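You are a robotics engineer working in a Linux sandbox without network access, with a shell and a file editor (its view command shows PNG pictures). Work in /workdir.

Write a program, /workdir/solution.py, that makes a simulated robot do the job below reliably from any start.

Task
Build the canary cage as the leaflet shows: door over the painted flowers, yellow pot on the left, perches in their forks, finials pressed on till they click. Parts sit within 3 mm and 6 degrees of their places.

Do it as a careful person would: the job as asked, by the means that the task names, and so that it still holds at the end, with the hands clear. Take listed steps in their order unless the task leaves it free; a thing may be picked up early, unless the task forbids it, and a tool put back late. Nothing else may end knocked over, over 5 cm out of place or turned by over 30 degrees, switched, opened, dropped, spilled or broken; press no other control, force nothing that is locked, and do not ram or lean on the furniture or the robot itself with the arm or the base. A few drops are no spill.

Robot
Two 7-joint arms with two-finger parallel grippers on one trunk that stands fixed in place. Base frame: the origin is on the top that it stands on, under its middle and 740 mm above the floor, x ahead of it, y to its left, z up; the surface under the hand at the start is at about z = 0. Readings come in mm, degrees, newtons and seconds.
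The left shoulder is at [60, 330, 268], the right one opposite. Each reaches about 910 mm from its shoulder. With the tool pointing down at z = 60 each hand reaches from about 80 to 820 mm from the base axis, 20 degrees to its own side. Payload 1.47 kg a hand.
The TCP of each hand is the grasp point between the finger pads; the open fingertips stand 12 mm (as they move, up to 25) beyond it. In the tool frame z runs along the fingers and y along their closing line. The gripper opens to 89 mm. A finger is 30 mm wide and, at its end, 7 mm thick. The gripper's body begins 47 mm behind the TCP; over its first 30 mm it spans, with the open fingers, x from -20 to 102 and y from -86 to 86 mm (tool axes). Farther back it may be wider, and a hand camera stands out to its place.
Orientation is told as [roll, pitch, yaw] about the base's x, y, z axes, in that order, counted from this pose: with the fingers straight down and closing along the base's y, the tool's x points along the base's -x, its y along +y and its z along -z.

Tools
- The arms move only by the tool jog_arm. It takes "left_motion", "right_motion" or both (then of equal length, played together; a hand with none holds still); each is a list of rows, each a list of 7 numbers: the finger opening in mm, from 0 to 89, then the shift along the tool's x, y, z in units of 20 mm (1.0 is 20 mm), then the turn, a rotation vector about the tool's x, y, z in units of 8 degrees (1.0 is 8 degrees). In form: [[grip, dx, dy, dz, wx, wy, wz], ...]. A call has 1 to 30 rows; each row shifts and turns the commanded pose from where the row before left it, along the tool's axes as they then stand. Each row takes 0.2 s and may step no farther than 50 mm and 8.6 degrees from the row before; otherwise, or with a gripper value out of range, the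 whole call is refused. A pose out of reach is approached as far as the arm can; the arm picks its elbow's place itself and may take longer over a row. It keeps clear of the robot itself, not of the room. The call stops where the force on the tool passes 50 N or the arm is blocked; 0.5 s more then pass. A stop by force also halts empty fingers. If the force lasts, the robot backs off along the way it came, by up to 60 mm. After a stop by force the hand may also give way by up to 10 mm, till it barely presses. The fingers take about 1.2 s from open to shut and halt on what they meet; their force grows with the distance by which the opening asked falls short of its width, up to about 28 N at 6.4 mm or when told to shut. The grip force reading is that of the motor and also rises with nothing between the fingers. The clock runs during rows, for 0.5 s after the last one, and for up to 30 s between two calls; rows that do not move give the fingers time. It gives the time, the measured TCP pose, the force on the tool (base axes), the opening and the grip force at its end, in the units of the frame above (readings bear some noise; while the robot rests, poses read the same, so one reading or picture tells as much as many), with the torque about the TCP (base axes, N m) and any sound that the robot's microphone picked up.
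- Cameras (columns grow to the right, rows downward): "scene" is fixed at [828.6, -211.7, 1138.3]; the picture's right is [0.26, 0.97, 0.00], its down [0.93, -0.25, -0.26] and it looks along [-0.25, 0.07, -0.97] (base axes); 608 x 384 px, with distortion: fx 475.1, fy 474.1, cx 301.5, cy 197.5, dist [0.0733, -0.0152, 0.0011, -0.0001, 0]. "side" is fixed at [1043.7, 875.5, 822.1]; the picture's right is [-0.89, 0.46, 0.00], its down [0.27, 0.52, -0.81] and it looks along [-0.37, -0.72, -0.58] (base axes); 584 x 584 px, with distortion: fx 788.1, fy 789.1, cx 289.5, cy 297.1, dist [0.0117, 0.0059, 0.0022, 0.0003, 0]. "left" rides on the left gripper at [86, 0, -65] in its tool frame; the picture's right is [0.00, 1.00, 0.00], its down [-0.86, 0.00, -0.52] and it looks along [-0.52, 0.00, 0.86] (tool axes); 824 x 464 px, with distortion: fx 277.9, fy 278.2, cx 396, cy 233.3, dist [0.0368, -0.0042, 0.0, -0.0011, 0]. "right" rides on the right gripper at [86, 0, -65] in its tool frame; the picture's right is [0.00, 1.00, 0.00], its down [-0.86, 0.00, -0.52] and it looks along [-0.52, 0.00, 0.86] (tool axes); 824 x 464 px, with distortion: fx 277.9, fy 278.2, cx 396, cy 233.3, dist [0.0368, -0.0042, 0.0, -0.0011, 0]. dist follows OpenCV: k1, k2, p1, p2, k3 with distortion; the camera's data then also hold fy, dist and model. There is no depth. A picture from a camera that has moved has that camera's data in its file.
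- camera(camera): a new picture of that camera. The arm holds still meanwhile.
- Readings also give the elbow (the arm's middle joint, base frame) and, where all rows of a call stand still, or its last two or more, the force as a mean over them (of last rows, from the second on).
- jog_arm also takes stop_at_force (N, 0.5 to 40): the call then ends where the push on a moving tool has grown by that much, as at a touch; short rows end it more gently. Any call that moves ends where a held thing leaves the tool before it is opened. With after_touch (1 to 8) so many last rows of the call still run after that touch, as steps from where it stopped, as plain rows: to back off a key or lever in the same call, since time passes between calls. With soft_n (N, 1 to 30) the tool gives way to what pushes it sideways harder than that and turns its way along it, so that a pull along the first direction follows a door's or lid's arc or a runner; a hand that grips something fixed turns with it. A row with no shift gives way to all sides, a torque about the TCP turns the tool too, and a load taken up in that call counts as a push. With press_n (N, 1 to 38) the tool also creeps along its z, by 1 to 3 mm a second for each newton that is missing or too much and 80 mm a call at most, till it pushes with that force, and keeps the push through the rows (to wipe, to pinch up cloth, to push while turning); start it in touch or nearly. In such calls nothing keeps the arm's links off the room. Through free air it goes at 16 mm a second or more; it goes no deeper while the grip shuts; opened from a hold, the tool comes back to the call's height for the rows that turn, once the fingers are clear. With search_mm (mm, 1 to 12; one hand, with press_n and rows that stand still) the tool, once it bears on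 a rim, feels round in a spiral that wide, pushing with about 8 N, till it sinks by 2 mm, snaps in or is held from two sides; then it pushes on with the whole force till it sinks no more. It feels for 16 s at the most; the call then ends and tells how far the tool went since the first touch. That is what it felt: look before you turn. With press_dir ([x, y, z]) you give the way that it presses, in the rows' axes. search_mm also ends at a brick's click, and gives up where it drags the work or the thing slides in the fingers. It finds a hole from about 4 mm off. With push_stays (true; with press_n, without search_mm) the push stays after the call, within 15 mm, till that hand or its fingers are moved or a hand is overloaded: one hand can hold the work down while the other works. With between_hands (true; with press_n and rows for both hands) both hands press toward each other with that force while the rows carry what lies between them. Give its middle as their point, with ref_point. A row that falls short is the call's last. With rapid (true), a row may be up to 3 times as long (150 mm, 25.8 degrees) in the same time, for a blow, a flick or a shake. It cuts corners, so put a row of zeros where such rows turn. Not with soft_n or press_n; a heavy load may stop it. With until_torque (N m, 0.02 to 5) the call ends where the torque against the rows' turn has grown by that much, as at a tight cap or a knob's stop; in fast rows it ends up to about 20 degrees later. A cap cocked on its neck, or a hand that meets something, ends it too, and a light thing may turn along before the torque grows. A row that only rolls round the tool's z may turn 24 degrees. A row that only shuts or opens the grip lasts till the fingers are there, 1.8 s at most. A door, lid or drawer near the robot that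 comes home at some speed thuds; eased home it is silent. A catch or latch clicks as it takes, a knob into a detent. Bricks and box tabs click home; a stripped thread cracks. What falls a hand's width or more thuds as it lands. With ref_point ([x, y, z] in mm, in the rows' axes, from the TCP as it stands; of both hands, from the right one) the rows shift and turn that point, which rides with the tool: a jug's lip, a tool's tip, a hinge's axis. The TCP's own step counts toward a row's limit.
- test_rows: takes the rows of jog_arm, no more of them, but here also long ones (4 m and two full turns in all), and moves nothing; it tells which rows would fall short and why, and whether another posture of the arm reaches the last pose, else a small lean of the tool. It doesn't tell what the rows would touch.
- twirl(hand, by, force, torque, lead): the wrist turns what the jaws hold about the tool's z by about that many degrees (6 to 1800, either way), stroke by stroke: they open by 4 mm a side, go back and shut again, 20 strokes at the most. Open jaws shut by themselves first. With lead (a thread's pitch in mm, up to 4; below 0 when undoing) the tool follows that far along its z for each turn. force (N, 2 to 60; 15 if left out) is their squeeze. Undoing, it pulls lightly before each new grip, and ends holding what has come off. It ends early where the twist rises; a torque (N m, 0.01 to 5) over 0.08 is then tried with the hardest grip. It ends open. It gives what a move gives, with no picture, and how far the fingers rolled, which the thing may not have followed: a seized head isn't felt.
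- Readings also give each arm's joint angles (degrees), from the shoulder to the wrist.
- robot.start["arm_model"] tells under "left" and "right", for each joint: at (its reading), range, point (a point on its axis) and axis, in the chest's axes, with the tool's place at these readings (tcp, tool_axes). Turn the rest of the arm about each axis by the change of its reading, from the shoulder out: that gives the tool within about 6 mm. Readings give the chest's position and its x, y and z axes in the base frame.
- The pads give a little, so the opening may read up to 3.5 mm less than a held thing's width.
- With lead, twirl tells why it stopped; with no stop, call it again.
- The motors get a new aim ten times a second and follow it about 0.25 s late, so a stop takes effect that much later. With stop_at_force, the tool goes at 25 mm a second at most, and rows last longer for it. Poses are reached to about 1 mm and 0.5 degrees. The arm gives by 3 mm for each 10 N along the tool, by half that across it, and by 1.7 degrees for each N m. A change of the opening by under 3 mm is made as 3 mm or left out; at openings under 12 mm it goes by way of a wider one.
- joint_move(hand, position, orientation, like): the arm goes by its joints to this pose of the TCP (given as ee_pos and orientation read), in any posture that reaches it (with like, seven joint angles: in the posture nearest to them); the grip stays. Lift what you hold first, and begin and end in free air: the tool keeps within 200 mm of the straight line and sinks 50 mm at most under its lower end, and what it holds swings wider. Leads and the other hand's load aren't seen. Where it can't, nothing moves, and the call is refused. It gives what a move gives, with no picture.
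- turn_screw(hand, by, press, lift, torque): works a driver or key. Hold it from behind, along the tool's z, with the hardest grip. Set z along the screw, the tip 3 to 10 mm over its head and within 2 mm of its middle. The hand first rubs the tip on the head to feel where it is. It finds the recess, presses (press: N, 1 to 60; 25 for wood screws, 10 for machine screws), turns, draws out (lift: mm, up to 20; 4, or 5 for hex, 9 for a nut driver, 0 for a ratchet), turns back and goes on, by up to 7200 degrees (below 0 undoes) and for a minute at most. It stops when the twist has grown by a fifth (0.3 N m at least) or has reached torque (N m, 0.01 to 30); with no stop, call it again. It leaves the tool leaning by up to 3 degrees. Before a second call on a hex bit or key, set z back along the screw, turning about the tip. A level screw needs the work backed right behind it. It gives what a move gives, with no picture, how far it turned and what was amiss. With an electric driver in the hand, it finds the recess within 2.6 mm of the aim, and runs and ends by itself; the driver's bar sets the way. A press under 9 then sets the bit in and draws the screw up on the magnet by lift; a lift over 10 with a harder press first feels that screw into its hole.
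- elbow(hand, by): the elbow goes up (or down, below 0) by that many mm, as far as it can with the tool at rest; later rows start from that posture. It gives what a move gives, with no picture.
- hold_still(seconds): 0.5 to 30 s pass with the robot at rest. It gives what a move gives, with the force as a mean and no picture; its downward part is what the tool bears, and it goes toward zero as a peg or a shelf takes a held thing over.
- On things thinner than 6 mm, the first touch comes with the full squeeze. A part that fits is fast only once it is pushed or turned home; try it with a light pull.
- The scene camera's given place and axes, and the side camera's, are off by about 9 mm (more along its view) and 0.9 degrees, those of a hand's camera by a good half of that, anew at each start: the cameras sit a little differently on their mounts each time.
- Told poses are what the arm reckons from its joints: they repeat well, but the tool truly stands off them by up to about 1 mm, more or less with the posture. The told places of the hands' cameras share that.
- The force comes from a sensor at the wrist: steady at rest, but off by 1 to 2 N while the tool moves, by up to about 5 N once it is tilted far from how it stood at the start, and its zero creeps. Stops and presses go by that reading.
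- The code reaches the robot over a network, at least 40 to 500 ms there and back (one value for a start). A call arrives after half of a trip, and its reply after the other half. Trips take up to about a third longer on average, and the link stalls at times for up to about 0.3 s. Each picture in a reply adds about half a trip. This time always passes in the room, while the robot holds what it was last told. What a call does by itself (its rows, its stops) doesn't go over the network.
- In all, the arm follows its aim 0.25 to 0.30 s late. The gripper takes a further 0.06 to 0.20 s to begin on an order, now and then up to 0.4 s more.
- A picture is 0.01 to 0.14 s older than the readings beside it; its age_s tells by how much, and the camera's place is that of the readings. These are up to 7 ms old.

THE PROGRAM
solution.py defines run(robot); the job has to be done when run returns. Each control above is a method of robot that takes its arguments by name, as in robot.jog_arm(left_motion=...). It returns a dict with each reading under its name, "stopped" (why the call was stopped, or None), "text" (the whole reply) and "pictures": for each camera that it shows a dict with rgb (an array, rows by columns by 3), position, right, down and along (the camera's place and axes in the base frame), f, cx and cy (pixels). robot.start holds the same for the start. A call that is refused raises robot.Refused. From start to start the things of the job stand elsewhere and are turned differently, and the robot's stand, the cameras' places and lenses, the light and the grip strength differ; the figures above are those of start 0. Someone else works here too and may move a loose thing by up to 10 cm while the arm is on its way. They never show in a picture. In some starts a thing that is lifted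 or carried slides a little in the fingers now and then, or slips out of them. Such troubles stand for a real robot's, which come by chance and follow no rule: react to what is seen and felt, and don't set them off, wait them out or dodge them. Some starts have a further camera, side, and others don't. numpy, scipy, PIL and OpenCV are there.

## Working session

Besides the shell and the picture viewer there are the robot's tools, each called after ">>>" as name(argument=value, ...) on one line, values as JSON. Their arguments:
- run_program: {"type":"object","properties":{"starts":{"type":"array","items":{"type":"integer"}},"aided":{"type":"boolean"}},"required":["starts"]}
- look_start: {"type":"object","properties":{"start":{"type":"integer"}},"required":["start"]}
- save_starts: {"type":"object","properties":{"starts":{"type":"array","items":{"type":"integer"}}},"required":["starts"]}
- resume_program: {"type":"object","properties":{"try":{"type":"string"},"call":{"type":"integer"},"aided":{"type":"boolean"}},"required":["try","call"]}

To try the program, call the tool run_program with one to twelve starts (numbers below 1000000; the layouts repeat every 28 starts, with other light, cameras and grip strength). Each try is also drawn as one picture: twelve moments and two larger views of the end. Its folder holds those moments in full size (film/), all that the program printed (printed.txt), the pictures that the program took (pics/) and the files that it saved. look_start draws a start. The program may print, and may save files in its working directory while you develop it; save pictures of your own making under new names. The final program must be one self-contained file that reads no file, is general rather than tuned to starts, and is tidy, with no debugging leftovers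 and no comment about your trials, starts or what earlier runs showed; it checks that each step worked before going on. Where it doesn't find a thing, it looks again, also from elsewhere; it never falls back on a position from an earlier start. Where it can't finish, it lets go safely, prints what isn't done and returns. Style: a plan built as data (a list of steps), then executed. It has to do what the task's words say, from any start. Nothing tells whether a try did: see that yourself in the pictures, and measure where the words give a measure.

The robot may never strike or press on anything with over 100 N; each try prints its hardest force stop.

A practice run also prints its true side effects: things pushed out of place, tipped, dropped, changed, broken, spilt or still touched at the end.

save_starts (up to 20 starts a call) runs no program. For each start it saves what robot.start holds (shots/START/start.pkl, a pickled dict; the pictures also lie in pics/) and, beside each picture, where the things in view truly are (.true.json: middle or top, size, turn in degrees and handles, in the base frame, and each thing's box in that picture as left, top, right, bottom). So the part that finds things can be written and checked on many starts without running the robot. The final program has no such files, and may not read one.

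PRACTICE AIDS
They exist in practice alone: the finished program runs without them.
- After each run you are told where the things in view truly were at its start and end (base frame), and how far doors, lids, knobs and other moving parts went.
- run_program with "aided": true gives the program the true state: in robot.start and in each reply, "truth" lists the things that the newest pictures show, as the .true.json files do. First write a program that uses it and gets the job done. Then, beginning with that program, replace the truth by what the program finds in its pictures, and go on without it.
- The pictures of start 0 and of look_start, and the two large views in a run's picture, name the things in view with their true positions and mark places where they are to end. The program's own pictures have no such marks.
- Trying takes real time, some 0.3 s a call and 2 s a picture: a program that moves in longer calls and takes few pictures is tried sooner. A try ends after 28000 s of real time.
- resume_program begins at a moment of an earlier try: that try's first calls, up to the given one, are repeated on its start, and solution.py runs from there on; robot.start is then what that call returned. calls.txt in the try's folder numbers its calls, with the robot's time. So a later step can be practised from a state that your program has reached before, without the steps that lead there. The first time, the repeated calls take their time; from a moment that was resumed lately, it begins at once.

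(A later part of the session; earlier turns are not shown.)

```bash
cd /workdir && cat src/b_vision.py
```

```text
# -------------------------------------------------------------------------------------- vision

# Ranges of ln(red / green), ln(blue / green) and ln(brightness / that of the table).
COLOURS = {
    'green': [((-1.2, -0.25), (-0.45, -0.02), (-2.0, 1.0))],
    'red': [((0.4, 1.3), (-0.6, 0.05), (-2.0, 1.0))],
    'mat': [((-0.6, -0.13), (0.07, 0.32), (-1.5, 1.0))],
    'blue': [((-1.4, -0.1), (0.31, 1.3), (-2.0, 1.2)), ((-0.3, -0.08), (0.16, 0.4), (0.35, 1.2))],
    'yellow': [((-0.05, 0.35), (-2.2, -0.6), (-2.0, 1.5)), ((-0.02, 0.12), (-0.7, -0.25), (0.2, 1.5))],
    'wood': [((0.08, 0.42), (-0.85, -0.25), (-2.0, 1.5))],
    'bark': [((0.2, 0.7), (-0.5, -0.05), (-1.6, 0.1)), ((0.08, 0.7), (-0.5, 0.0), (-1.6, -0.22))],
    'sand': [((-0.09, 0.09), (-0.26, -0.05), (0.1, 1.2))],
    'grey': [((-0.12, 0.12), (-0.2, 0.1), (-1.0, 1.2))],
    'white': [((-0.12, 0.12), (-0.14, 0.1), (0.25, 1.5))],
    'black': [((-0.3, 0.3), (-0.3, 0.3), (-4.0, -0.4))],
    'table': [((-0.01, 0.2), (-0.34, -0.06), (-0.8, 0.5))],
    'paper': [((-0.14, 0.1), (-0.09, 0.12), (0.0, 1.5))],
}
SOFTNESS = 0.06, 0.05, 0.15
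# How far a camera may differ from what is told: place, turn, focal length (%), centre (pixels).
CAMERA_SPREAD = np.array([5, 5, 7, 0.6, 0.6, 0.6, 0.4, 0.8, 0.8])
POSTURE_SPREAD = np.array([0.6, 0.6, 0.6, 0.15, 0.15, 0.15])      # the tool off its told pose
PROFILE_STEP, EDGE_NOISE = 0.5, 0.7     # pixels
BLEED = 0.4                             # pixels by which a whole outline may look wider
KNOWN = 0.2                             # weight of a colour that known things account for
CERTAIN = 0.95                          # score of a fit that ends the search for a better one
TABLE = (50, -780), (950, 780)          # corners of the area in which things are looked for
random = np.random.default_rng(1)


class View:
    """A picture with its camera; for a hand's camera also with the tool's pose and its opening."""

    def __init__(self, picture, correction, tool=None, opening=89.0):
        self.picture, self.tool, self.opening = picture, tool, opening
        self.cover = [] if tool is None else [solid.moved(tool) for solid in finger_solids(opening)]
        axes = np.array([picture[name] for name in ('right', 'down', 'along')]).T
        self.told = shift(*picture['position'])
        self.told[:3, :3] = Rotation.from_matrix(axes).as_matrix()
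        self.correct(correction)
        self.light = cv2.GaussianBlur((picture['rgb'] / np.float32(255)) ** 2, (0, 0), 0.7)
        self.corner = np.array(self.light.shape[1::-1]) - 1
        self.maps, self.fresh = {}, 1.0

    def correct(self, correction):
        self.correction, self.pose = correction, self.told @ nudge(correction)
        self.eye = self.pose[:3, 3]
        self.focal = np.array([self.picture['f'], self.picture['fy']]) * (1 + correction[6] / 100)
        self.centre = np.array([self.picture['cx'], self.picture['cy']]) - 0.4 + correction[7:]

    def project(self, points):
        local = (points - self.eye) @ self.pose[:3, :3]
        ahead = local[..., Z] > 0.3 * norm(local)
        x, y = np.moveaxis(local[..., :2] / np.maximum(local[..., 2:], 1e-3), -1, 0)
        x, y = np.where(ahead, x, 3.0), np.where(ahead, y, 0.0)
        k1, k2, p1, p2, k3 = self.picture['dist']
        r = np.minimum(x * x + y * y, 4.0)
        bulge = 1 + r * (k1 + r * (k2 + r * k3))
        return self.centre + self.focal * np.stack([
            x * bulge + 2 * p1 * x * y + p2 * (r + 2 * x * x),
            y * bulge + 2 * p2 * x * y + p1 * (r + 2 * y * y)], -1)

    def inside(self, pixels, border=4):
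        return np.all((pixels > border) & (pixels < self.corner - border), -1)

    def sees(self, points, solids):
        seen = self.inside(self.project(points))
        seen[seen] = ~hidden_by(self.cover + list(solids), points[seen], self.eye)
        return seen

    def without(self, solids):
        """The same view, in which colours count for little where these solids account for them."""
        other = copy.copy(self)
        other.maps, other.fresh = {}, np.ones(self.light.shape[:2], np.float32)
        for solid in solids:
            pixels = self.project(solid.skin())
            pixels = pixels[self.inside(pixels, -60)]
            if len(pixels) > 2:
                cv2.fillConvexPoly(other.fresh, cv2.convexHull(np.rint(pixels).astype(np.int32)), KNOWN)
        other.fresh = cv2.erode(other.fresh, np.ones((3, 3)))
        return other

    def pick(self, image, pixels):
        """The values of the pixels nearest to these places."""
        column, row = np.moveaxis(np.clip(np.rint(pixels), 0, self.corner).astype(int), -1, 0)
        return image[row, column]

    @cached_property
    def tones(self):
        red, green, blue = np.moveaxis(np.log(np.sqrt(self.light) + 0.016), -1, 0)
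        dull = (np.abs(red - green - 0.07) < 0.09) & (np.abs(blue - green + 0.18) < 0.11)
        table = np.percentile(green[dull & (green > -1.7)], 45) if dull.mean() > 0.03 else -0.9
        return red - green, blue - green, green - table

    def colour(self, *names):
        """How well each pixel shows one of the colours, from 0 to 1."""
        for name in set(names) - set(self.maps):
            within = [[np.minimum(tone - low, high - tone) / soft
                       for tone, (low, high), soft in zip(self.tones, ranges, SOFTNESS)]
                      for ranges in COLOURS[name]]
            self.maps[name] = np.clip(np.min(within, 1).max(0) + 0.5, 0, 1) * self.fresh
        return reduce(np.maximum, [self.maps[name] for name in names])


def anneal(score, starts, spread, count=600):
    """A random search from several starts, in ever smaller steps; gives the best row."""
    for scale in (1, 0.6, 0.35, 0.2, 0.1, 0.05):
        parents = starts[random.integers(len(starts), size=count)]
        trials = np.vstack([starts, parents + scale * spread * random.normal(size=parents.shape)])
        starts = trials[np.argsort(-score(trials, scale))[:max(3, int(24 * scale))]]
    return starts[0]


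def likeness(views, model, poses):
    """How well the colours in the pictures agree with the model at each pose; 1 at best."""
    total = 0.0
    for view in views:
        for colour, weight, points in model.marks:
            pixels = view.project(apply(poses, points))
            inside = view.inside(pixels, 0)
            share = np.sum(view.pick(view.colour(colour), pixels) * inside, -1)
            total = total + weight * share / np.maximum(inside.sum(-1), 0.7 * len(points))
    return total / len(views)


def detect(views, model, solids, near=None, radius=None, count=1, grounds=()):
    """Rough poses in which the pictures may show the model lying, each with its likeness."""
    colour, _, points = model.marks[0]
    step = np.clip(model.size / 12, 3, 16)
    low, high = TABLE if near is None else (near[:2] - radius, near[:2] + radius)
    places = grid(*[np.arange(a, b, step) for a, b in zip(low, high)], [0])
    found = []
    for rest, ground in itertools.product(model.rests, (*model.grounds, *grounds)):
        pivot = apply(rest, points).mean(0)
        spots = places + (0, 0, ground + pivot[Z])
        for view in views:
            scale = view.focal[0] / norm(spots.mean(0) - view.eye) if len(spots) else 0
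            blur = np.ones((1 + 2 * int(model.size * scale / 8),) * 2, np.uint8)
            spots = spots[view.pick(cv2.dilate(view.colour(colour), blur), view.project(spots)) > 0.6]
            spots = spots[view.sees(spots, solids)]
        turning = abs(rest[Z, Z]) < 0.99 or not model.round
        yaws = np.arange(0, 360, 30 if model.size < 60 else 8) if turning else [0]
        lying = shift(*-pivot) @ rest

        def score(rows, _=None):
            return likeness(views, model, flat(*rows.T) @ lying)

        rows = np.c_[np.repeat(spots, len(yaws), 0), np.tile(yaws, len(spots))]
        scores = np.concatenate([score(part) for part in np.array_split(rows, 1 + len(rows) // 5000)])
        for _ in range(count):
            if len(rows):
                best = anneal(score, rows[[scores.argmax()]], np.array([step, step, 0, 6 * turning]), 120)
                found.append((score(best[None])[0], flat(*best) @ lying))
                apart = norm(rows[:, :2] - best[:2]) > model.size / 2
                rows, scores = rows[apart], scores[apart]
    return sorted(found, key=lambda item: -item[0])


def detect_anyhow(views, model, solids, near, radius):
    """Rough poses in which pictures from several sides may show the model, however it has fallen."""
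    colour, _, points = model.marks[0]
    step, reach = np.clip(max(model.size, radius) / 20, 3, 9), radius + model.size / 2
    low = np.r_[near[:2] - reach, step / 2]
    axes = [np.arange(a, b, step) for a, b in zip(low, near + reach)]
    spots = np.stack(np.meshgrid(*axes, indexing='ij'), -1)
    gaps = np.minimum(distance_to(solids, spots), spots[..., Z])
    shown = np.array([view.pick(view.colour(colour), view.project(spots)) for view in views])
    spots = spots[(shown.min(0) > KNOWN / 2) & (shown.max(0) > 0.6) & (gaps > 0)]
    if not len(spots):
        return []
    centres, radii = np.split(model.spheres[::1 + len(model.spheres) // 50], [3], 1)

    def score(poses):
        cells = np.rint((apply(poses, centres) - low) / step).astype(int)
        gap = gaps[tuple(np.moveaxis(np.clip(cells, 0, np.array(gaps.shape) - 1), -1, 0))] - radii.T
        afloat, sunk = gap.min(1) - step, np.mean(gap < -step, 1) + np.mean(cells[..., Z] < -1, 1)
        return likeness(views, model, poses) - np.maximum(afloat, 0) / 80 - sunk

    def jolted(poses, scale):
        moves = shift(*(model.middle + scale * random.normal(size=(len(poses), 3))).T)
        turns = random.normal(size=(len(poses), 3)) * 2 * scale / model.size
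        moves[:, :3, :3] = Rotation.from_rotvec(turns).as_matrix()
        return poses @ moves @ shift(*-model.middle)

    count = 30000
    yaw, slope, roll = random.uniform(-180, 180, (3, count))
    poses = (shift(*random.choice(spots, count).T) @ turn(Z, yaw) @ turn(X, slope)
             @ turn(Y, np.where(np.arange(count) % 2, roll, 0)) @ shift(*-random.choice(points, count).T))
    scores = np.concatenate([score(part) for part in np.array_split(poses, 6)])
    for scale, kept in zip(np.geomspace(model.size / 10, 1, 14), np.geomspace(600, 60, 14).astype(int)):
        poses = np.tile(poses[np.argsort(-scores)[:kept]], (4000 // kept, 1, 1))
        poses[kept:] = jolted(poses[kept:], scale)
        scores = score(poses).reshape(-1, kept)
        poses, scores = poses[scores.argmax(0) * kept + np.arange(kept)], scores.max(0)
    found = []
    for pose in poses[np.argsort(-scores)]:
        cloud = apply(pose, points)
        if all(norm(cloud[:, None] - apply(other, points)).min(1).max() > model.size / 12 for other in found):
            found.append(pose)
    return found[:10]


def outline(profile, eye):
    """Points that may lie on the outline of a turned surface, with their directions."""
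    rows = [circle(r, z, count=int(4 + 2 * r)) for r, z in profile]
    for (r0, z0), (r1, z1) in zip(profile, profile[1:]):
        side = (r0 + (r1 - r0) * (eye[Z] - z0) / (z1 - z0)) / norm(eye[:2])
        for sign in (-1, 1) if abs(side) < 1 else ():
            a = np.arctan2(eye[Y], eye[X]) + sign * np.arccos(side)
            rows.append(line((r0 * np.cos(a), r0 * np.sin(a), z0),
                             (r1 * np.cos(a), r1 * np.sin(a), z1), max(1.5, (z1 - z0) / 20)))
    return rows


class Edges:
    """Where a picture should show the edges of a model at a pose, and the edges it has there."""

    def __init__(self, view, model, pose, solids):
        eye, own = apply(inv(pose), view.eye[None])[0], model.opaque or model.solids
        rows = np.vstack(model.edges + outline(model.profile, eye))
        sharp = np.arange(len(rows)) < sum(map(len, model.edges))
        points, rays = rows[:, :3], unit(rows[:, :3] - eye)
        aside = np.cross(rays, rows[:, 3:])
        keep = (norm(aside) > 0.1) & ~hidden_by(own, points, eye)
        keep[keep] = view.sees(apply(pose, points[keep]), solids)
        points, rays, aside = points[keep], rays[keep], unit(aside[keep])
        filled = [hidden_by(own, eye + 9 * (points + 1.2 * sign * aside - eye), eye, 0) for sign in (1, -1)]
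        inward = filled[0] * 1 - filled[1]
        keep = np.flatnonzero(sharp[keep] | (inward != 0))
        cells = np.floor(view.project(apply(pose, points[keep])) / 1.5)
        keep = keep[np.unique(cells @ (1, 4096), return_index=True)[1]]
        self.view, self.model, self.pose, self.points = view, model, pose, points[keep]
        shaded = view.tool is not None and norm((view.tool - pose)[:3, 3]) < 40
        self.tint = min(model.tint, 0.2) if shaded else model.tint
        self.outer = inward[keep] != 0      # on the outline; `across` then points into the model
        self.pixels = view.project(apply(pose, self.points))
        along = unit(view.project(apply(pose, self.points + np.cross(aside, rays)[keep])) - self.pixels)
        self.along, self.across = along, along[:, ::-1] * (-1, 1) * np.where(inward[keep] < 0, -1, 1)[:, None]

    def offsets(self, pose):
        """How far across itself each edge is moved in the picture by another pose."""
        return np.sum((self.view.project(apply(pose, self.points)) - self.pixels) * self.across, -1)

    def scan(self, reach):
        """Looks across each edge for steps in the light that have the model's colour on a side."""
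        self.steps = PROFILE_STEP * np.arange(-int(reach / PROFILE_STEP), int(reach / PROFILE_STEP) + 1)
        self.strength = self.place = np.zeros((0, len(self.steps)))
        if not len(self.points):
            return self
        wide = np.r_[self.steps[0] + PROFILE_STEP * np.arange(-4, 0), self.steps,
                     self.steps[-1] + PROFILE_STEP * np.arange(1, 5)]
        places = self.pixels[:, None] + self.across[:, None] * wide[:, None]
        light = sum(cv2.remap(self.view.light, (places + k * self.along[:, None]).astype(np.float32),
                              None, cv2.INTER_LINEAR, borderMode=cv2.BORDER_REPLICATE)
                    for k in (-1, 0, 1))
        slope = norm(light[:, 2:] - light[:, :-2])
        before, at, after = slope[:, 2:-4], slope[:, 3:-3], slope[:, 4:-2]
        contrast = norm(light[:, 8:] - light[:, :-8]) / (norm(light[:, 8:] + light[:, :-8]) + 0.03)
        colour = self.view.pick(self.view.colour(*self.model.colours), places)
        within, beside = colour[:, 8:], colour[:, :-8]
        if self.model is FINIAL:        # in shade it is known only by being brighter than the ground
            brighter = light[:, 8:, 0] > light[:, :-8, 0]
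            within, beside = np.maximum(within, 0.6) * brighter, beside * 0.7
        fitting = np.where(self.outer[:, None], within * (1 - 0.6 * beside), np.maximum(within, beside))
        peak = (at > before) & (at >= after)
        self.strength = peak * np.clip(contrast / 0.1 - 0.3, 0, 1) * (1 - self.tint * (1 - fitting))
        self.place = self.steps + PROFILE_STEP / 2 * (before - after) / np.minimum(
            before - 2 * at + after, -1e-9)
        return self

    def nearness(self, blur):
        """For each place across each edge, how near and how clear a step is, from 0 to 1."""
        gaps = (self.steps[:, None] - self.steps) / blur
        return np.minimum(self.strength @ np.exp(-gaps ** 2 / 2), 1)

    def match(self, blur):
        """The offset of the step that each edge is taken to be, and a weight for it."""
        weights = self.strength * np.exp(-np.minimum(self.place / blur, 20) ** 2 / 2)
        rows, best = np.arange(len(weights)), weights.argmax(1)
        return np.clip(self.place[rows, best], -20, 20), weights[rows, best]


@dataclass
class Fit:
    pose: np.ndarray
    support: float      # share of the expected edges that the pictures show
    count: int          # of the expected edge points


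def fit(views, model, pose, solids, spread, frame=None, riders=()):
    """Moves a model to where its edges agree with the pictures.

    `spread` tells how far the pose may be off, in shifts and turns about the axes of `frame`.
    `riders` are further models that move with it, each with its pose on it.
    """
    if not views:
        return Fit(pose, 0.0, 0)
    if frame is None:
        frame = shift(*apply(pose, model.middle[None])[0])
    spread, six = np.array(spread, float), np.zeros(6)
    pieces = [(model, np.eye(4)), *riders]

    def posed(values):
        return frame @ nudge(values * spread) @ inv(frame) @ pose

    def sighted():
        now, edges = posed(six), []
        for piece, local in pieces:
            screens = solids + [solid.moved(now @ place) for other, place in pieces
                                if place is not local for solid in other.opaque or other.solids]
            edges += [Edges(view, piece, now @ local, screens) for view in views]
        moves = [posed(six + 0.01 * step) @ inv(now) for step in np.eye(6)]
        slopes = [np.concatenate([e.offsets(move @ e.pose) for e in edges]) for move in moves]
        return edges, np.array(slopes).T * 100

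    for width in (1.0, 0.3):
        edges, slopes = sighted()
        if len(slopes) < 6:
            return Fit(pose, 0.0, 0)
        sway = width * np.percentile(norm(slopes), 70)
        reach = np.clip(4 * sway, 4, 70)
        edges, rows, tables = [e.scan(reach) for e in edges], np.arange(len(slopes)), {}

        def score(trials, scale):
            blur = max(0.7, 0.3 * scale * sway)
            if blur not in tables:
                tables[blur] = np.vstack([e.nearness(blur) for e in edges])
            index = np.rint((trials @ slopes.T - edges[0].steps[0]) / PROFILE_STEP).astype(int)
            values = tables[blur][rows, np.clip(index, 0, len(edges[0].steps) - 1)]
            return values.mean(1) - 0.006 * np.sum((six + trials) ** 2, 1)

        six = six + anneal(score, np.zeros((1, 6)), width * np.ones(6), 2500)
    for blur in (1.5, 1.0, 0.7, 0.6):
        edges, slopes = sighted()
        offsets, weights = np.hstack([e.scan(4).match(blur) for e in edges])
        slopes = np.c_[slopes, BLEED * np.concatenate([e.outer for e in edges])]
        normal = slopes.T * weights / EDGE_NOISE ** 2
        six = six + np.linalg.solve(normal @ slopes + np.eye(7), normal @ offsets - np.r_[six, 0])[:6]
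    return Fit(posed(six), weights.mean() if len(weights) else 0.0, len(weights))


def recognise(views, model, solids, near, radius, grounds=(), guesses=()):
    """The fits of a thing near a place, each with a score; the best comes first.

    `grounds` are heights of further tops that it may lie on, `guesses` poses that it may have.
    """
    def scored(pose, spread, handicap=0.0):
        found = fit(views, model, pose, solids, spread)
        evidence = found.support * found.count / (found.count + 12)
        skin = apply(found.pose, model.skin)
        gaps = np.minimum(distance_to(solids, skin), skin[:, Z])
        afloat, sunk = gaps.min() - 2, np.mean(gaps < -3)
        handicap += np.clip(afloat / 40, 0, 0.2) + min(sunk, 0.3)
        return evidence + likeness(views, model, found.pose) / 2 - handicap, found

    def best(count):
        return sorted(results, key=lambda item: -item[0])[:count]

    count, sway = 1 if radius < model.size else 3, min(700 / model.size, 10)
    level, free = (4, 4, 0.5, 0.5, 0.5, 2.5 * sway), (4, 4, 4, sway, sway, sway)
    results = [scored(guess, (3, 3, 1, 1.5, 1.5, 2)) for guess in guesses]
    results += [scored(rough, level) for _, rough in detect(views, model, solids, near, radius, count, grounds)[:8 * count]]
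    results += [scored(found.pose @ flip, level) for _, found in best(2 * count) for flip in model.flips]
    if len(views) > 1 and not any(score > CERTAIN for score, _ in results):
        roughs = [found.pose for _, found in best(3)] + detect_anyhow(views, model, solids, near, radius)
        results += [scored(rough, free, 0.07) for rough in roughs]
        results += [scored(found.pose @ flip, free, 0.07) for _, found in best(3) for flip in model.flips]
    return best(6)


def calibrate(views, base):
    """Finds the correction of a hand's camera from its pictures of the base and the fingertips.

    Gives the correction, the pose at which this arm sees the base, and the misfit in pixels.
    """
    model, tool, sets = base.model, views[0].tool, []
    for view in views:
        pose = base.pose
        for _, rough in detect([view], model, [], base.middle, 45)[:1]:
            pose = nearest_twin(model, rough, pose)
        sets.append(Edges(view, model, fit([view], model, pose, [], (5, 5, 5, 1, 1, 2)).pose, []).scan(4))
    spread = np.r_[CAMERA_SPREAD, 30, 30, 5, np.tile(POSTURE_SPREAD, len(views))]

    def arrange(values):
        camera, (x, y, yaw), errors = np.split(values * spread, [9, 12])
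        for view in views:
            view.correct(camera)
        return base.pose @ flat(x, y, 0, yaw), errors.reshape(-1, 6)

    def gaps(values):
        pose, errors = arrange(values)
        poses = [pose @ nudge(error) for error in errors] + [tool]
        return np.concatenate([(edges.offsets(pose) - offsets)[weights > 0.3]
                               for edges, pose, (offsets, weights) in zip(sets, poses, matches)])

    def residuals(values, scale):
        gap = gaps(values)
        return np.r_[np.sign(gap) * scale * np.sqrt(np.log1p((gap / scale) ** 2)), values / 2]

    values = np.zeros(len(spread))
    for last in (False, True):
        matches = [edges.match(1.2) for edges in sets]
        for scale in (20, 2, 0.5):
            values = least_squares(residuals, values, args=(scale,)).x
        pose = arrange(values)[0]
        if not last:
            views[0].cover = []
            seen = fit(views[:1], FINGERS, tool, [], (2, 2, 2, 0, 0, 0), tool).pose
            sets.append(Edges(views[0], FINGERS, seen, []).scan(4))
    return views[0].correction, pose, np.median(np.abs(gaps(values)))


def flower_contrast(view, pose, solids):
    """How much redder than the paint beside them the flowers' places look; None if hidden."""
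    flowers = grid(np.add.outer((-28, 0, 28), (-5, 0, 5)).ravel(), [-90.6], (13, 18, 23))
    bare = grid((-90, -75, -60, 60, 75, 90), [-90.6], (13, 18, 23))
    reds = []
    for points in (apply(pose, flowers), apply(pose, bare)):
        seen = view.sees(points, solids)
        if seen.mean() < 0.45:
            return None
        reds.append(np.median(view.pick(view.light, view.project(points[seen]))[:, 0]))
    return np.log((reds[0] + 0.002) / (reds[1] + 0.002))


def nearest_twin(model, pose, like):
    """Of the poses in which the model looks as it does at `pose`, the one most like `like`."""
    twins = pose @ model.symmetry
    twin = twins[np.sum(twins[:, :3, :3] * like[:3, :3], (1, 2)).argmax()]
    return twin @ turn(Z, as_six(inv(twin) @ like)[5]) if model.round else twin
```

```bash
cd /workdir && cat src/c_arm.py src/d_plan.py
```

```text
# ---------------------------------------------------------------------------------------- arms

UPPER_ARM, FOREARM, HAND = (52.5, 0, 293), (-77.5, 0, 342.5), (-76, 0, 246.8)
JOINT_LOW = np.array([-150, -70, -1, 43, -150, 14, -166])
JOINT_HIGH = np.array([150, 100, 1, 162, 150, 150, 166])
HOP = np.array([40, 30, 30, 40, 60, 40, 100])      # longest step of each joint in one free move
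# Spheres that cover the upper arm and the forearm, each in the frame of its link.
UPPER_SPHERES = np.array([(10, 0, 90, 68), (25, 0, 140, 70), (42, 0, 190, 62), (52, 0, 293, 72)])
FOREARM_SPHERES = np.array([(-40, 0, 70, 66), (-77, 0, 150, 55), (-77, 0, 250, 55), (-77, 0, 342, 68)])


class Kinematics:
    """One arm with its third joint at zero, which keeps the elbow up."""

    def __init__(self, shoulder):
        self.shoulder = np.array(shoulder, float)

    def links(self, q):
        """Poses of upper arm, forearm and tool."""
        upper = shift(*self.shoulder) @ turn(Z, q[..., 0]) @ turn(Y, q[..., 1]) @ turn(Z, q[..., 2])
        fore = upper @ shift(*UPPER_ARM) @ turn(Y, q[..., 3])
        wrist = fore @ shift(*FOREARM) @ turn(Z, q[..., 4]) @ turn(Y, q[..., 5])
        return upper, fore, wrist @ shift(*HAND) @ turn(Z, q[..., 6] + 180)

    def tool(self, q):
        return self.links(q)[2]

    def joints(self, tools, slack=0.0):
        """Joint angles for tool poses, and whether each is well within reach."""
        one, two = norm(UPPER_ARM), norm(FOREARM)
        lean_one, lean_two = (np.arctan2(link[X], link[Z]) for link in (UPPER_ARM, FOREARM))
        axis = tools[..., :3, Z]
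        flange = tools[..., :3, 3] - HAND[Z] * axis - self.shoulder
        forearm = unit(flange * (1, 1, 0))
        for _ in range(14):
            wrist = flange + HAND[X] * unit(forearm - axis * np.sum(forearm * axis, -1)[..., None])
            bend = np.arccos(np.clip((norm(wrist) ** 2 - one ** 2 - two ** 2) / (2 * one * two), -1, 1))
            swing = np.arctan2(wrist[..., Y], wrist[..., X])
            pitch = (np.arctan2(norm(wrist[..., :2]), wrist[..., Z]) - lean_one
                     - np.arctan2(two * np.sin(bend), one + two * np.cos(bend)))
            elbow = bend + lean_one - lean_two
            out = np.sin(pitch + elbow)
            forearm = 0.2 * forearm + 0.8 * np.stack(
                [out * np.cos(swing), out * np.sin(swing), np.cos(pitch + elbow)], -1)
        fore = turn(Z, np.degrees(swing)) @ turn(Y, np.degrees(pitch + elbow))
        m = np.swapaxes(fore, -1, -2) @ tools @ turn(Z, 180)
        q = np.degrees(np.stack([
            swing, pitch, 0 * swing, elbow, np.arctan2(m[..., 1, 2], m[..., 0, 2]),
            np.arccos(np.clip(m[..., 2, 2], -1, 1)), np.arctan2(m[..., 2, 1], -m[..., 2, 0])], -1))
        reached = norm(self.tool(q)[..., :3, 3] - tools[..., :3, 3]) < 0.5
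        return q, reached & np.all((q >= JOINT_LOW - slack) & (q <= JOINT_HIGH + slack), -1)

    def cover(self, q, hand_spheres):
        """Centres and radii of the spheres that cover the arm with its hand."""
        sets = UPPER_SPHERES, FOREARM_SPHERES, hand_spheres
        points = np.concatenate([apply(link, s[:, :3]) for link, s in zip(self.links(q), sets)], -2)
        return points, np.broadcast_to(np.concatenate([s[:, 3] for s in sets]), points.shape[:-1])

    def solids(self, q, opening):
        """The arm as an obstacle for the other one."""
        return [Solid(shift(*centre), np.full(3, 0.9 * radius), True)
                for centre, radius in zip(*self.cover(q, gripper_spheres(opening)))]

    def clearance(self, q, hand_spheres, solids):
        """Smallest gap between the solids and the arm with its hand, for each row of q."""
        points, radii = self.cover(q, hand_spheres)
        gaps = points[..., Z] - radii
        for solid in solids:
            reach = np.abs(solid.pose[:3, :3]) @ solid.half + 30
            near = np.all(np.abs(points - solid.pose[:3, 3]) < reach + radii[..., None], -1)
            gaps[near] = np.minimum(gaps[near], distance_to([solid], points[near]) - radii[near])
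        return gaps.min(-1)

    @staticmethod
    def strain(q):
        """A cost for postures that are stretched, twisted or near a singular wrist."""
        return ((np.maximum(66 - q[..., 3], 0) / 18) ** 2 + (np.maximum(35 - q[..., 5], 0) / 15) ** 2
                + (np.maximum(np.abs(q[..., 6]) - 130, 0) / 45) ** 2 + (q[..., 6] / 400) ** 2)

    def strain_at(self, tools):
        """The strain at each of some tool poses; it is infinite out of reach."""
        q, reached = self.joints(tools, slack=3)
        return np.where(reached, self.strain(q), np.inf)

    def climb(self, q, height):
        """Joint angles that lift the tool to a height, drawing it in where reach runs out."""
        tool, path = self.tool(q), [q]
        inward = unit((self.shoulder - tool[:3, 3]) * (1, 1, 0))
        while tool[Z, 3] < height - 1:
            draws = np.arange(0, 80, 6.0)[:, None] * inward + (0, 0, min(30, height - tool[Z, 3]))
            options = shift(*draws.T) @ tool
            angles, reached = self.joints(options)
            reached &= np.abs(angles - path[-1]).max(1) < 45
            if not reached.any():
                break
            tool = options[reached.argmax()]
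            path.append(angles[reached.argmax()])
        return path

    def fill(self, waypoints):
        """The way through some joint angles, in steps that fit into one row of motion."""
        path = [waypoints[0]]
        for a, b in zip(waypoints, waypoints[1:]):
            tools = self.tool(np.linspace(a, b, 13))
            travel = norm(np.diff(tools[:, :3, 3], axis=0)).max() * 12
            spin = max(norm(as_six(step)[3:]) for step in inv(tools[:-1]) @ tools[1:]) * 12
            count = int(np.ceil(max(travel / 32, spin / 7, np.abs(b - a).max() / 10)))
            path += list(np.linspace(a, b, count + 1)[1:])

    def route(self, start, goal, spheres, solids, margin=14.0):
        """A clear way between two postures, as postures going up, across and down; or None."""
        def clear(waypoints, gap):
            path = self.fill(waypoints)
            dense = np.vstack([path, (path[1:] + path[:-1]) / 2])
            return self.clearance(dense, spheres, solids).min() >= gap

        tight = np.minimum(self.clearance(np.array([start, goal]), spheres, solids) - 2, margin)
        lowest = min(self.tool(start)[Z, 3], self.tool(goal)[Z, 3])
        for height in np.arange(lowest, 520, 40):
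            up, down = self.climb(start, height), self.climb(goal, height)[::-1]
            if not (clear(up, min(tight[0], 4)) and clear(down, min(tight[1], 4))):
                continue
            drawn_in = (up[-1] + down[0]) / 2
            drawn_in[[1, 3, 4, 5]] = -10, 85, 0, 105
            for across in ([up[-1], down[0]], [up[-1], drawn_in, down[0]]):
                if clear(across, margin):
                    return up, across, down
        return None


def between(start, goal, step, spin):
    """Poses along the straight way from start to goal, both included."""
    change = as_six(inv(start) @ goal)
    count = max(1, int(np.ceil(max(norm(change[:3]) / step, norm(change[3:]) / spin))))
    return np.array([start @ nudge(change * i / count) for i in range(count + 1)])


class Link:
    """Makes the calls to the robot and keeps its newest readings."""

    def __init__(self, robot):
        self.robot, self.reading = robot, robot.start
        self.clicked = False        # whether something was heard to click home

    def call(self, control, **arguments):
        try:
            self.reading = getattr(self.robot, control)(**arguments)
        except self.robot.Refused as refusal:
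            raise Trouble(f'the robot refused {control}: {refusal}') from None
        self.clicked |= bool(re.search('heard:.*(snap|click)', self.reading['text']))
        return self.reading

    def picture(self, camera):
        return self.robot.camera(camera=camera)['pictures'][camera]


class Arm(Kinematics):
    """One arm of the robot, with its gripper and its camera."""

    def __init__(self, link, side):
        start = link.robot.start
        super().__init__(np.add(start['arm_model'][side]['point'][0], start['chest position']))
        self.link, self.side = link, side
        self.aim, self.opening = self.pose, 89.0        # as last asked for
        self.correction = np.zeros(9)       # of its camera
        self.load, self.held = None, 0.0    # the part in its fingers, and their opening on it
        self.gripped = None                 # the pose in which the fingers took it
        sign = np.sign(self.shoulder[Y])
        self.mirror = np.array([-sign, 1, -sign, 1, -sign, 1, -sign])
        self.parking = from_above(320, 460 * sign, 430, 30 * sign)

    def read(self, name):
        return np.array(self.link.reading[f'{self.side}_{name}'], float)

    @property
    def pose(self):
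        pose = shift(*self.read('ee_pos'))
        pose[:3, :3] = Rotation.from_euler('xyz', self.read('orientation'), degrees=True).as_matrix()
        return pose @ DOWN

    @property
    def posture(self):
        return self.joints(self.pose)[0]

    @property
    def width(self):
        return float(self.read('grip_width'))

    @property
    def holding(self):
        return self.width > (2 * self.opening + self.held) / 3

    @property
    def spheres(self):
        if self.load is None:
            return gripper_spheres(self.width)
        return loaded_spheres(self.load.model, self.load.local, self.width)

    def look(self):
        self.link.call('hold_still', seconds=0.5)
        return View(self.link.picture(self.side), self.correction, self.pose, self.width)

    def move(self, control, aim, **arguments):
        """Makes a call that moves the arm to a pose; tells whether it was stopped on the way."""
        stopped = self.link.call(control, **arguments)['stopped']
        astray = norm((self.pose - aim)[:3, 3]) > 6
        self.aim = self.pose if stopped or astray or 'press_n' in arguments else aim
        if self.load is not None and not self.holding:
            raise Slipped(f'it slipped out of the {self.side} hand')
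        if stopped and not {'stop_at_force', 'press_n'} & set(arguments):
            raise Trouble(f'the {self.side} arm was stopped: {stopped}')
        return bool(stopped)

    def follow(self, poses, **options):
        """Moves through poses, one row of motion for each; tells whether a touch ended that."""
        for first in range(0, len(poses), 30):
            way = np.array([self.aim, *poses[first:first + 30]])
            rows = [[self.opening, *(as_six(step) / (20, 20, 20, 8, 8, 8)).tolist()]
                    for step in inv(way[:-1]) @ way[1:]]
            if self.move('jog_arm', way[-1], **{f'{self.side}_motion': rows}, **options):
                return True
        return False

    def glide(self, goal, step=25.0, guard=None):
        """Goes straight to a pose.  With a guard (N), a touch ends the move and True is returned."""
        poses = between(self.aim, goal, step, 5.0)[1:]
        if not self.joints(poses, slack=7)[1].all():
            raise NoWay(f'the {self.side} arm does not reach that far')
        return self.follow(poses, **({'stop_at_force': guard} if guard else {}))

    def carry(self, pose, step=25.0, guard=None):
        """Like glide, but to a pose of the part in the fingers."""
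        return self.glide(pose @ inv(self.load.local), step, guard)

    def grip(self, opening):
        opening = float(np.clip(opening, 0, 89))
        if opening != self.opening:
            self.opening = opening
            self.follow([self.aim] * 3)

    def swing(self, posture):
        """Goes to a posture by the joints, through free air."""
        pose = self.tool(posture)
        angles = Rotation.from_matrix((pose @ DOWN)[:3, :3]).as_euler('xyz', degrees=True)
        self.move('joint_move', pose, hand=self.side, position=pose[:3, 3].tolist(),
                  orientation=angles.tolist(), like=(posture * self.mirror).tolist())

    def travel(self, goal, solids):
        """Goes to a pose by a clear way."""
        posture, reached = self.joints(goal, slack=3)
        way = self.route(self.posture, posture, self.spheres, solids) if reached else None
        if way is None:
            raise NoWay(f'the {self.side} arm has no clear way')
        up, across, down = way
        self.follow(self.tool(self.fill(up)[1:]))
        for a, b in zip(across, across[1:]):
            hops = int(np.ceil(np.max(np.abs(b - a) / HOP)))
            for hop in np.linspace(a, b, hops + 1)[1:]:
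                self.swing(hop)
        self.follow(self.tool(self.fill(down)[1:]))


# ------------------------------------------------------------------------------------ planning

BACK_OFF = 55.0         # how far the open hand stands off a grasp before and after it
LEG_COST = 3.0
MEETING_PLACE = 420, 0, 400     # where one hand passes a part to the other
REST_SPOTS = ((-132, -118), (135, 20), (135, -110), (130, 110))     # bare places of the kit board


@dataclass
class Seat:
    """A place for a part, and how the part goes in: straight down."""
    holder: Part
    local: np.ndarray
    depth: float                # it is home when it has sunk this far below the rim
    hover: float                # where it is measured, above home
    short: float = 0.0          # the fingers may have to let go this far above home
    asides: tuple = ((0, 0),)   # the hand stands off by one of these, in its x and y, to see it
    grooved: bool = False
    final: bool = True

    @property
    def pose(self):
        return self.holder.pose @ self.local

    @property
    def entered(self):
        """The height above home under which the part has surely passed the rim."""
        return self.depth - min(5, (self.depth - self.short) / 2)


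@dataclass
class Leg:
    """One carry: an arm takes the part, seen as lying at `source`, and puts it on a seat."""
    arm: object
    grasp: Grasp
    source: np.ndarray
    seat: Seat
    goal: np.ndarray
    cost: float     # of this carry and of those that have to follow it
    relay: object = None    # the leg of the other arm, if that takes the part over at `goal`


def stances(arm, model, pose, grasps, rise, solids):
    """How well an arm can hold a part at a pose, having come or going up by `rise`.

    Gives a cost for each grasp and each of the part's symmetries; it is infinite where the
    arm does not reach or the hand does not fit.
    """
    tools = pose @ model.symmetry @ np.array([g.tool for g in grasps])[:, None]
    cost = (angle_between(tools[..., :3, Z], np.array([0, 0, -1.0])) / 40) ** 2
    cost[cost > 2.4] = np.inf
    postures = []
    for poses in (shift(z=rise) @ tools, tools, tools @ shift(z=-BACK_OFF)):
        alive = np.isfinite(cost)
        q = np.zeros(cost.shape + (7,))
        q[alive], reached = arm.joints(poses[alive])
        cost[alive] += np.where(reached, arm.strain(q[alive]) / 2, np.inf)
        postures.append(q)
    lifted, at, backed = postures
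    cost[np.maximum(np.abs(lifted - at), np.abs(backed - at)).max(-1) > 60] = np.inf
    openings = np.array([g.opening for g in grasps])[:, None]
    for opening in np.unique(openings):
        for q, tightness in ((at, 1.0), ((at + backed) / 2, 0.3), (backed, 0), (lifted, 0)):
            alive = np.isfinite(cost) & (openings == opening)
            gap = arm.clearance(q[alive], gripper_spheres(opening), solids)
            cost[alive] += np.where(gap > 0, tightness * np.exp(-np.maximum(gap, 0) / 2), np.inf)
    return cost


def loaded_spheres(model, in_hand, width):
    """The spheres of a hand that holds a part."""
    load = np.c_[apply(in_hand, model.spheres[:, :3]), model.spheres[:, 3]]
    return np.vstack([gripper_spheres(width), load])


def rest_seats(model, board, spot):
    """Ways to set a part down on the way, so that it can be taken anew."""
    yaws = range(0, 360, 45)
    if model is POST:
        rests = [turn(Z, yaw) for yaw in yaws]
    elif model.round:
        lying = [rest for rest in model.rests if rest[Z, Z] < 0.5 and rest[Z, Z] > -0.5]
        rests = [rest for rest in model.rests if rest[Z, Z] > 0.5]
        rests += [turn(Z, yaw) @ rest for rest in lying for yaw in yaws]
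    else:
        rests = []
    return [Seat(board, shift(*spot, MAT_TOP) @ rest, 0, 30, 3.5 * (model is FINIAL), final=False)
            for rest in rests]


def plan_leg(arms, part, seat, board, solids):
    """The first carry of the cheapest chain of up to three that brings a part to its seat, or None."""
    model, grasps = part.model, part.model.grasps
    own = np.array([g.cost for g in grasps])

    def table(pose, rise):
        return np.array([stances(arm, model, pose, grasps, rise, solids) for arm in arms])

    def putting(stop):
        costs = table(shift(z=stop.short) @ stop.pose, stop.hover - stop.short)
        if stop.final:
            costs[:, [not g.steady for g in grasps]] = np.inf
        return costs

    def carry(take, put):
        return take.min(2) + put.min(2) + own + LEG_COST

    def feasible(choices):
        """The cheapest of (cost of the rest, seat, table) that has a clear way through the air."""
        totals = np.array([carry(here, put) + rest for rest, _, put in choices])
        for index in np.argsort(totals, axis=None)[:12]:
            c, a, g = np.unravel_index(index, totals.shape)
            if np.isfinite(totals[c, a, g]):
                _, stop, put = choices[c]
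                leg = Leg(arms[a], grasps[g], part.pose @ model.symmetry[here[a, g].argmin()],
                          stop, stop.pose @ model.symmetry[put[a, g].argmin()], totals[c, a, g])
                ends = np.array([shift(z=model.lift) @ leg.source, shift(z=stop.hover) @ leg.goal])
                start, end = leg.arm.joints(ends @ leg.grasp.tool)[0]
                spheres = loaded_spheres(model, inv(leg.grasp.tool), leg.grasp.width)
                if leg.arm.route(start, end, spheres, solids) is not None:
                    return leg
        return None

    here, home = table(part.pose, model.lift), putting(seat)
    direct = feasible([(0.0, seat, home)])
    if (direct and direct.cost < 2 * LEG_COST + 2) or np.isinf(here).all() or np.isinf(home).all():
        return direct
    for spot in REST_SPOTS:
        stops = [stop for stop in rest_seats(model, board, spot) if is_free(model, stop.pose, solids)]
        puts = [putting(stop) for stop in stops]
        takes = [table(stop.pose, model.lift) for stop in stops]
        last = [carry(take, home).min() for take in takes]
        rest = [min(least, min(carry(take, put).min() + more for put, more in zip(puts, last)))
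                for take, least in zip(takes, last)]
        leg = stops and feasible(list(zip(rest, stops, puts)))
        if leg:
            return direct if direct and direct.cost < leg.cost else leg
    return direct or (None if model.round else plan_relay(arms, part, seat, here[..., 0] + own, home, solids))


def meeting(arms, model, grasps, solids):
    """The best pose in mid air in which two arms can both hold a part, with its cost."""
    tools = np.array([grasp.tool for grasp in grasps])
    one, two = tools[:, :3, Z]
    frame = shift(*tools[:, :3, 3].mean(0))
    frame[:3, Y], frame[:3, Z] = unit(two - one) * np.sign(arms[0].shoulder[Y]), -unit(one + two)
    frame[:3, X] = np.cross(frame[:3, Y], frame[:3, Z])
    yaw, pitch, roll = grid((-30, 0, 30), (-30, 0), (-20, 0, 20)).T
    poses = shift(*MEETING_PLACE) @ turn(Z, yaw) @ turn(Y, pitch) @ turn(X, roll) @ inv(frame)
    costs = sum(arm.strain_at(poses @ tool @ shift(z=back))
                for arm, tool in zip(arms, tools) for back in (0, -BACK_OFF)) / 2
    costs[[distance_to(solids, apply(pose, model.spheres[:, :3])).min() < 30 for pose in poses]] = np.inf
    return poses[costs.argmin()], costs.min()


def plan_relay(arms, part, seat, taking, home, solids):
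    """Legs that pass a fallen part from hand to hand, once or twice, till it is held rightly; or None."""
    model, grasps = part.model, part.model.grasps
    own, tools = np.array([g.cost for g in grasps]), np.array([g.tool for g in grasps])
    hands = [gripper_spheres(g.opening) for g in grasps]
    hands = [(apply(tool, hand[:, :3]), hand[:, 3]) for tool, hand in zip(tools, hands)]

    @cache
    def passing(a, g, h):
        """The pose and the cost at which arm a with grasp g hands the part to grasp h."""
        (these, radii), (those, others) = hands[g], hands[h]
        gap = (norm(these[:, None] - those) - radii[:, None] - others).min()
        if gap < 12 or grasps[h].opening < grasps[h].width + 7 or not 40 < angle_between(*tools[[g, h], :3, Z]) < 140:
            return None, np.inf
        pose, cost = meeting((arms[a], arms[1 - a]), model, (grasps[g], grasps[h]), solids)
        return pose, cost + 20 / gap + own[h] + LEG_COST

    def cheapest(costs, count):
        return [g for g in np.argsort(costs)[:count] if np.isfinite(costs[g])]

    chains = [(taking[a, g] + LEG_COST, a, [g], [part.pose]) for a in (0, 1) for g in cheapest(taking[a], 10)]
    for _ in range(2):
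        longer = []
        for cost, a, held, poses in chains:
            for h in cheapest(own + np.minimum(home[1 - a].min(1), 3), 60):
                pose, more = passing(a, held[-1], h)
                if np.isfinite(more):
                    longer.append((cost + more, 1 - a, held + [h], poses + [pose]))
        chains = sorted(longer, key=lambda chain: chain[0])[:12]
        cost, a, held, poses = min(longer, key=lambda chain: chain[0] + home[chain[1], chain[2][-1]].min(),
                                   default=(np.inf, 0, [0], []))
        if np.isfinite(cost + home[a, held[-1]].min()):
            leg, goal = None, seat.pose @ model.symmetry[home[a, held[-1]].argmin()]
            for g, source in zip(held[::-1], poses[::-1]):
                leg, goal, a = Leg(arms[a], grasps[g], source, seat, goal, cost, leg), source, 1 - a
            return leg
    return None


def plan_pushes(arms, pose, solids):
    """Arms and tool poses that put the shut fingertips on top of a finial; the best come first."""
    pushes = [pinch(from_above(0, 0, 29, 0, tilt), 0, 0, (tilt / 15) ** 2) for tilt in range(-30, 31, 10)]
    options = []
    for arm in arms:
        tools = pose @ FINIAL.symmetry @ np.array([push.tool for push in pushes])[:, None]
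        costs = stances(arm, FINIAL, pose, pushes, 30, solids) + [[push.cost] for push in pushes]
        costs += norm(arm.joints(tools)[0] - arm.posture) / 100
        options += [(cost, arm, tool) for cost, tool in zip(costs.ravel(), tools.reshape(-1, 4, 4))
                    if np.isfinite(cost)]
    return [option[1:] for option in sorted(options, key=lambda option: option[0])]


def is_free(model, pose, solids):
    """Whether a part could stand at a pose with room round it."""
    points = apply(pose, model.spheres[:, :3])
    points[:, Z] = np.maximum(points[:, Z], MAT_TOP + 9)
    beside = [s for s in solids if s.pose[Z, 3] + s.half[Z] > MAT_TOP + 2]
    return np.all(distance_to(beside, points) > model.spheres[:, 3] + 6)


def viewpoints(arm, points, distances, solids, screens, gap):
    """Tool poses from which the hand's camera looks at the points, with its rays and their costs."""
    sight = np.array([-np.sin(np.radians(22)), 0, np.cos(np.radians(22))])
    rows = grid(range(0, 360, 20), (-15, 0, 20, 35), (-20, 0, 20), distances)
    yaw, pitch, roll, distance = rows.T
    back = -EYE[:3, 3] - distance[:, None] * sight
    tools = from_above(*points.mean(0), yaw, pitch) @ turn(X, roll) @ shift(*back.T)
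    q, reached = arm.joints(tools)
    reached[reached] = arm.clearance(q[reached], arm.spheres, solids) > gap
    tools, q, rows = tools[reached], q[reached], rows[reached]
    rays = tools[:, :3, :3] @ sight
    hidden = [hidden_by(screens, points, (tool @ EYE)[:3, 3]).mean() for tool in tools]
    cost = (arm.strain(q) + 8 * np.array(hidden) + 3 * (rows[:, 3] / distances[0] - 1)
            + (rows[:, 2] / 30) ** 2 + (rows[:, 1] / 45) ** 2 + norm(q - arm.posture) / 200
            + (angle_between(rays, np.array([0, 0, -1.0])) / 35) ** 2)
    return tools, rays, cost
```

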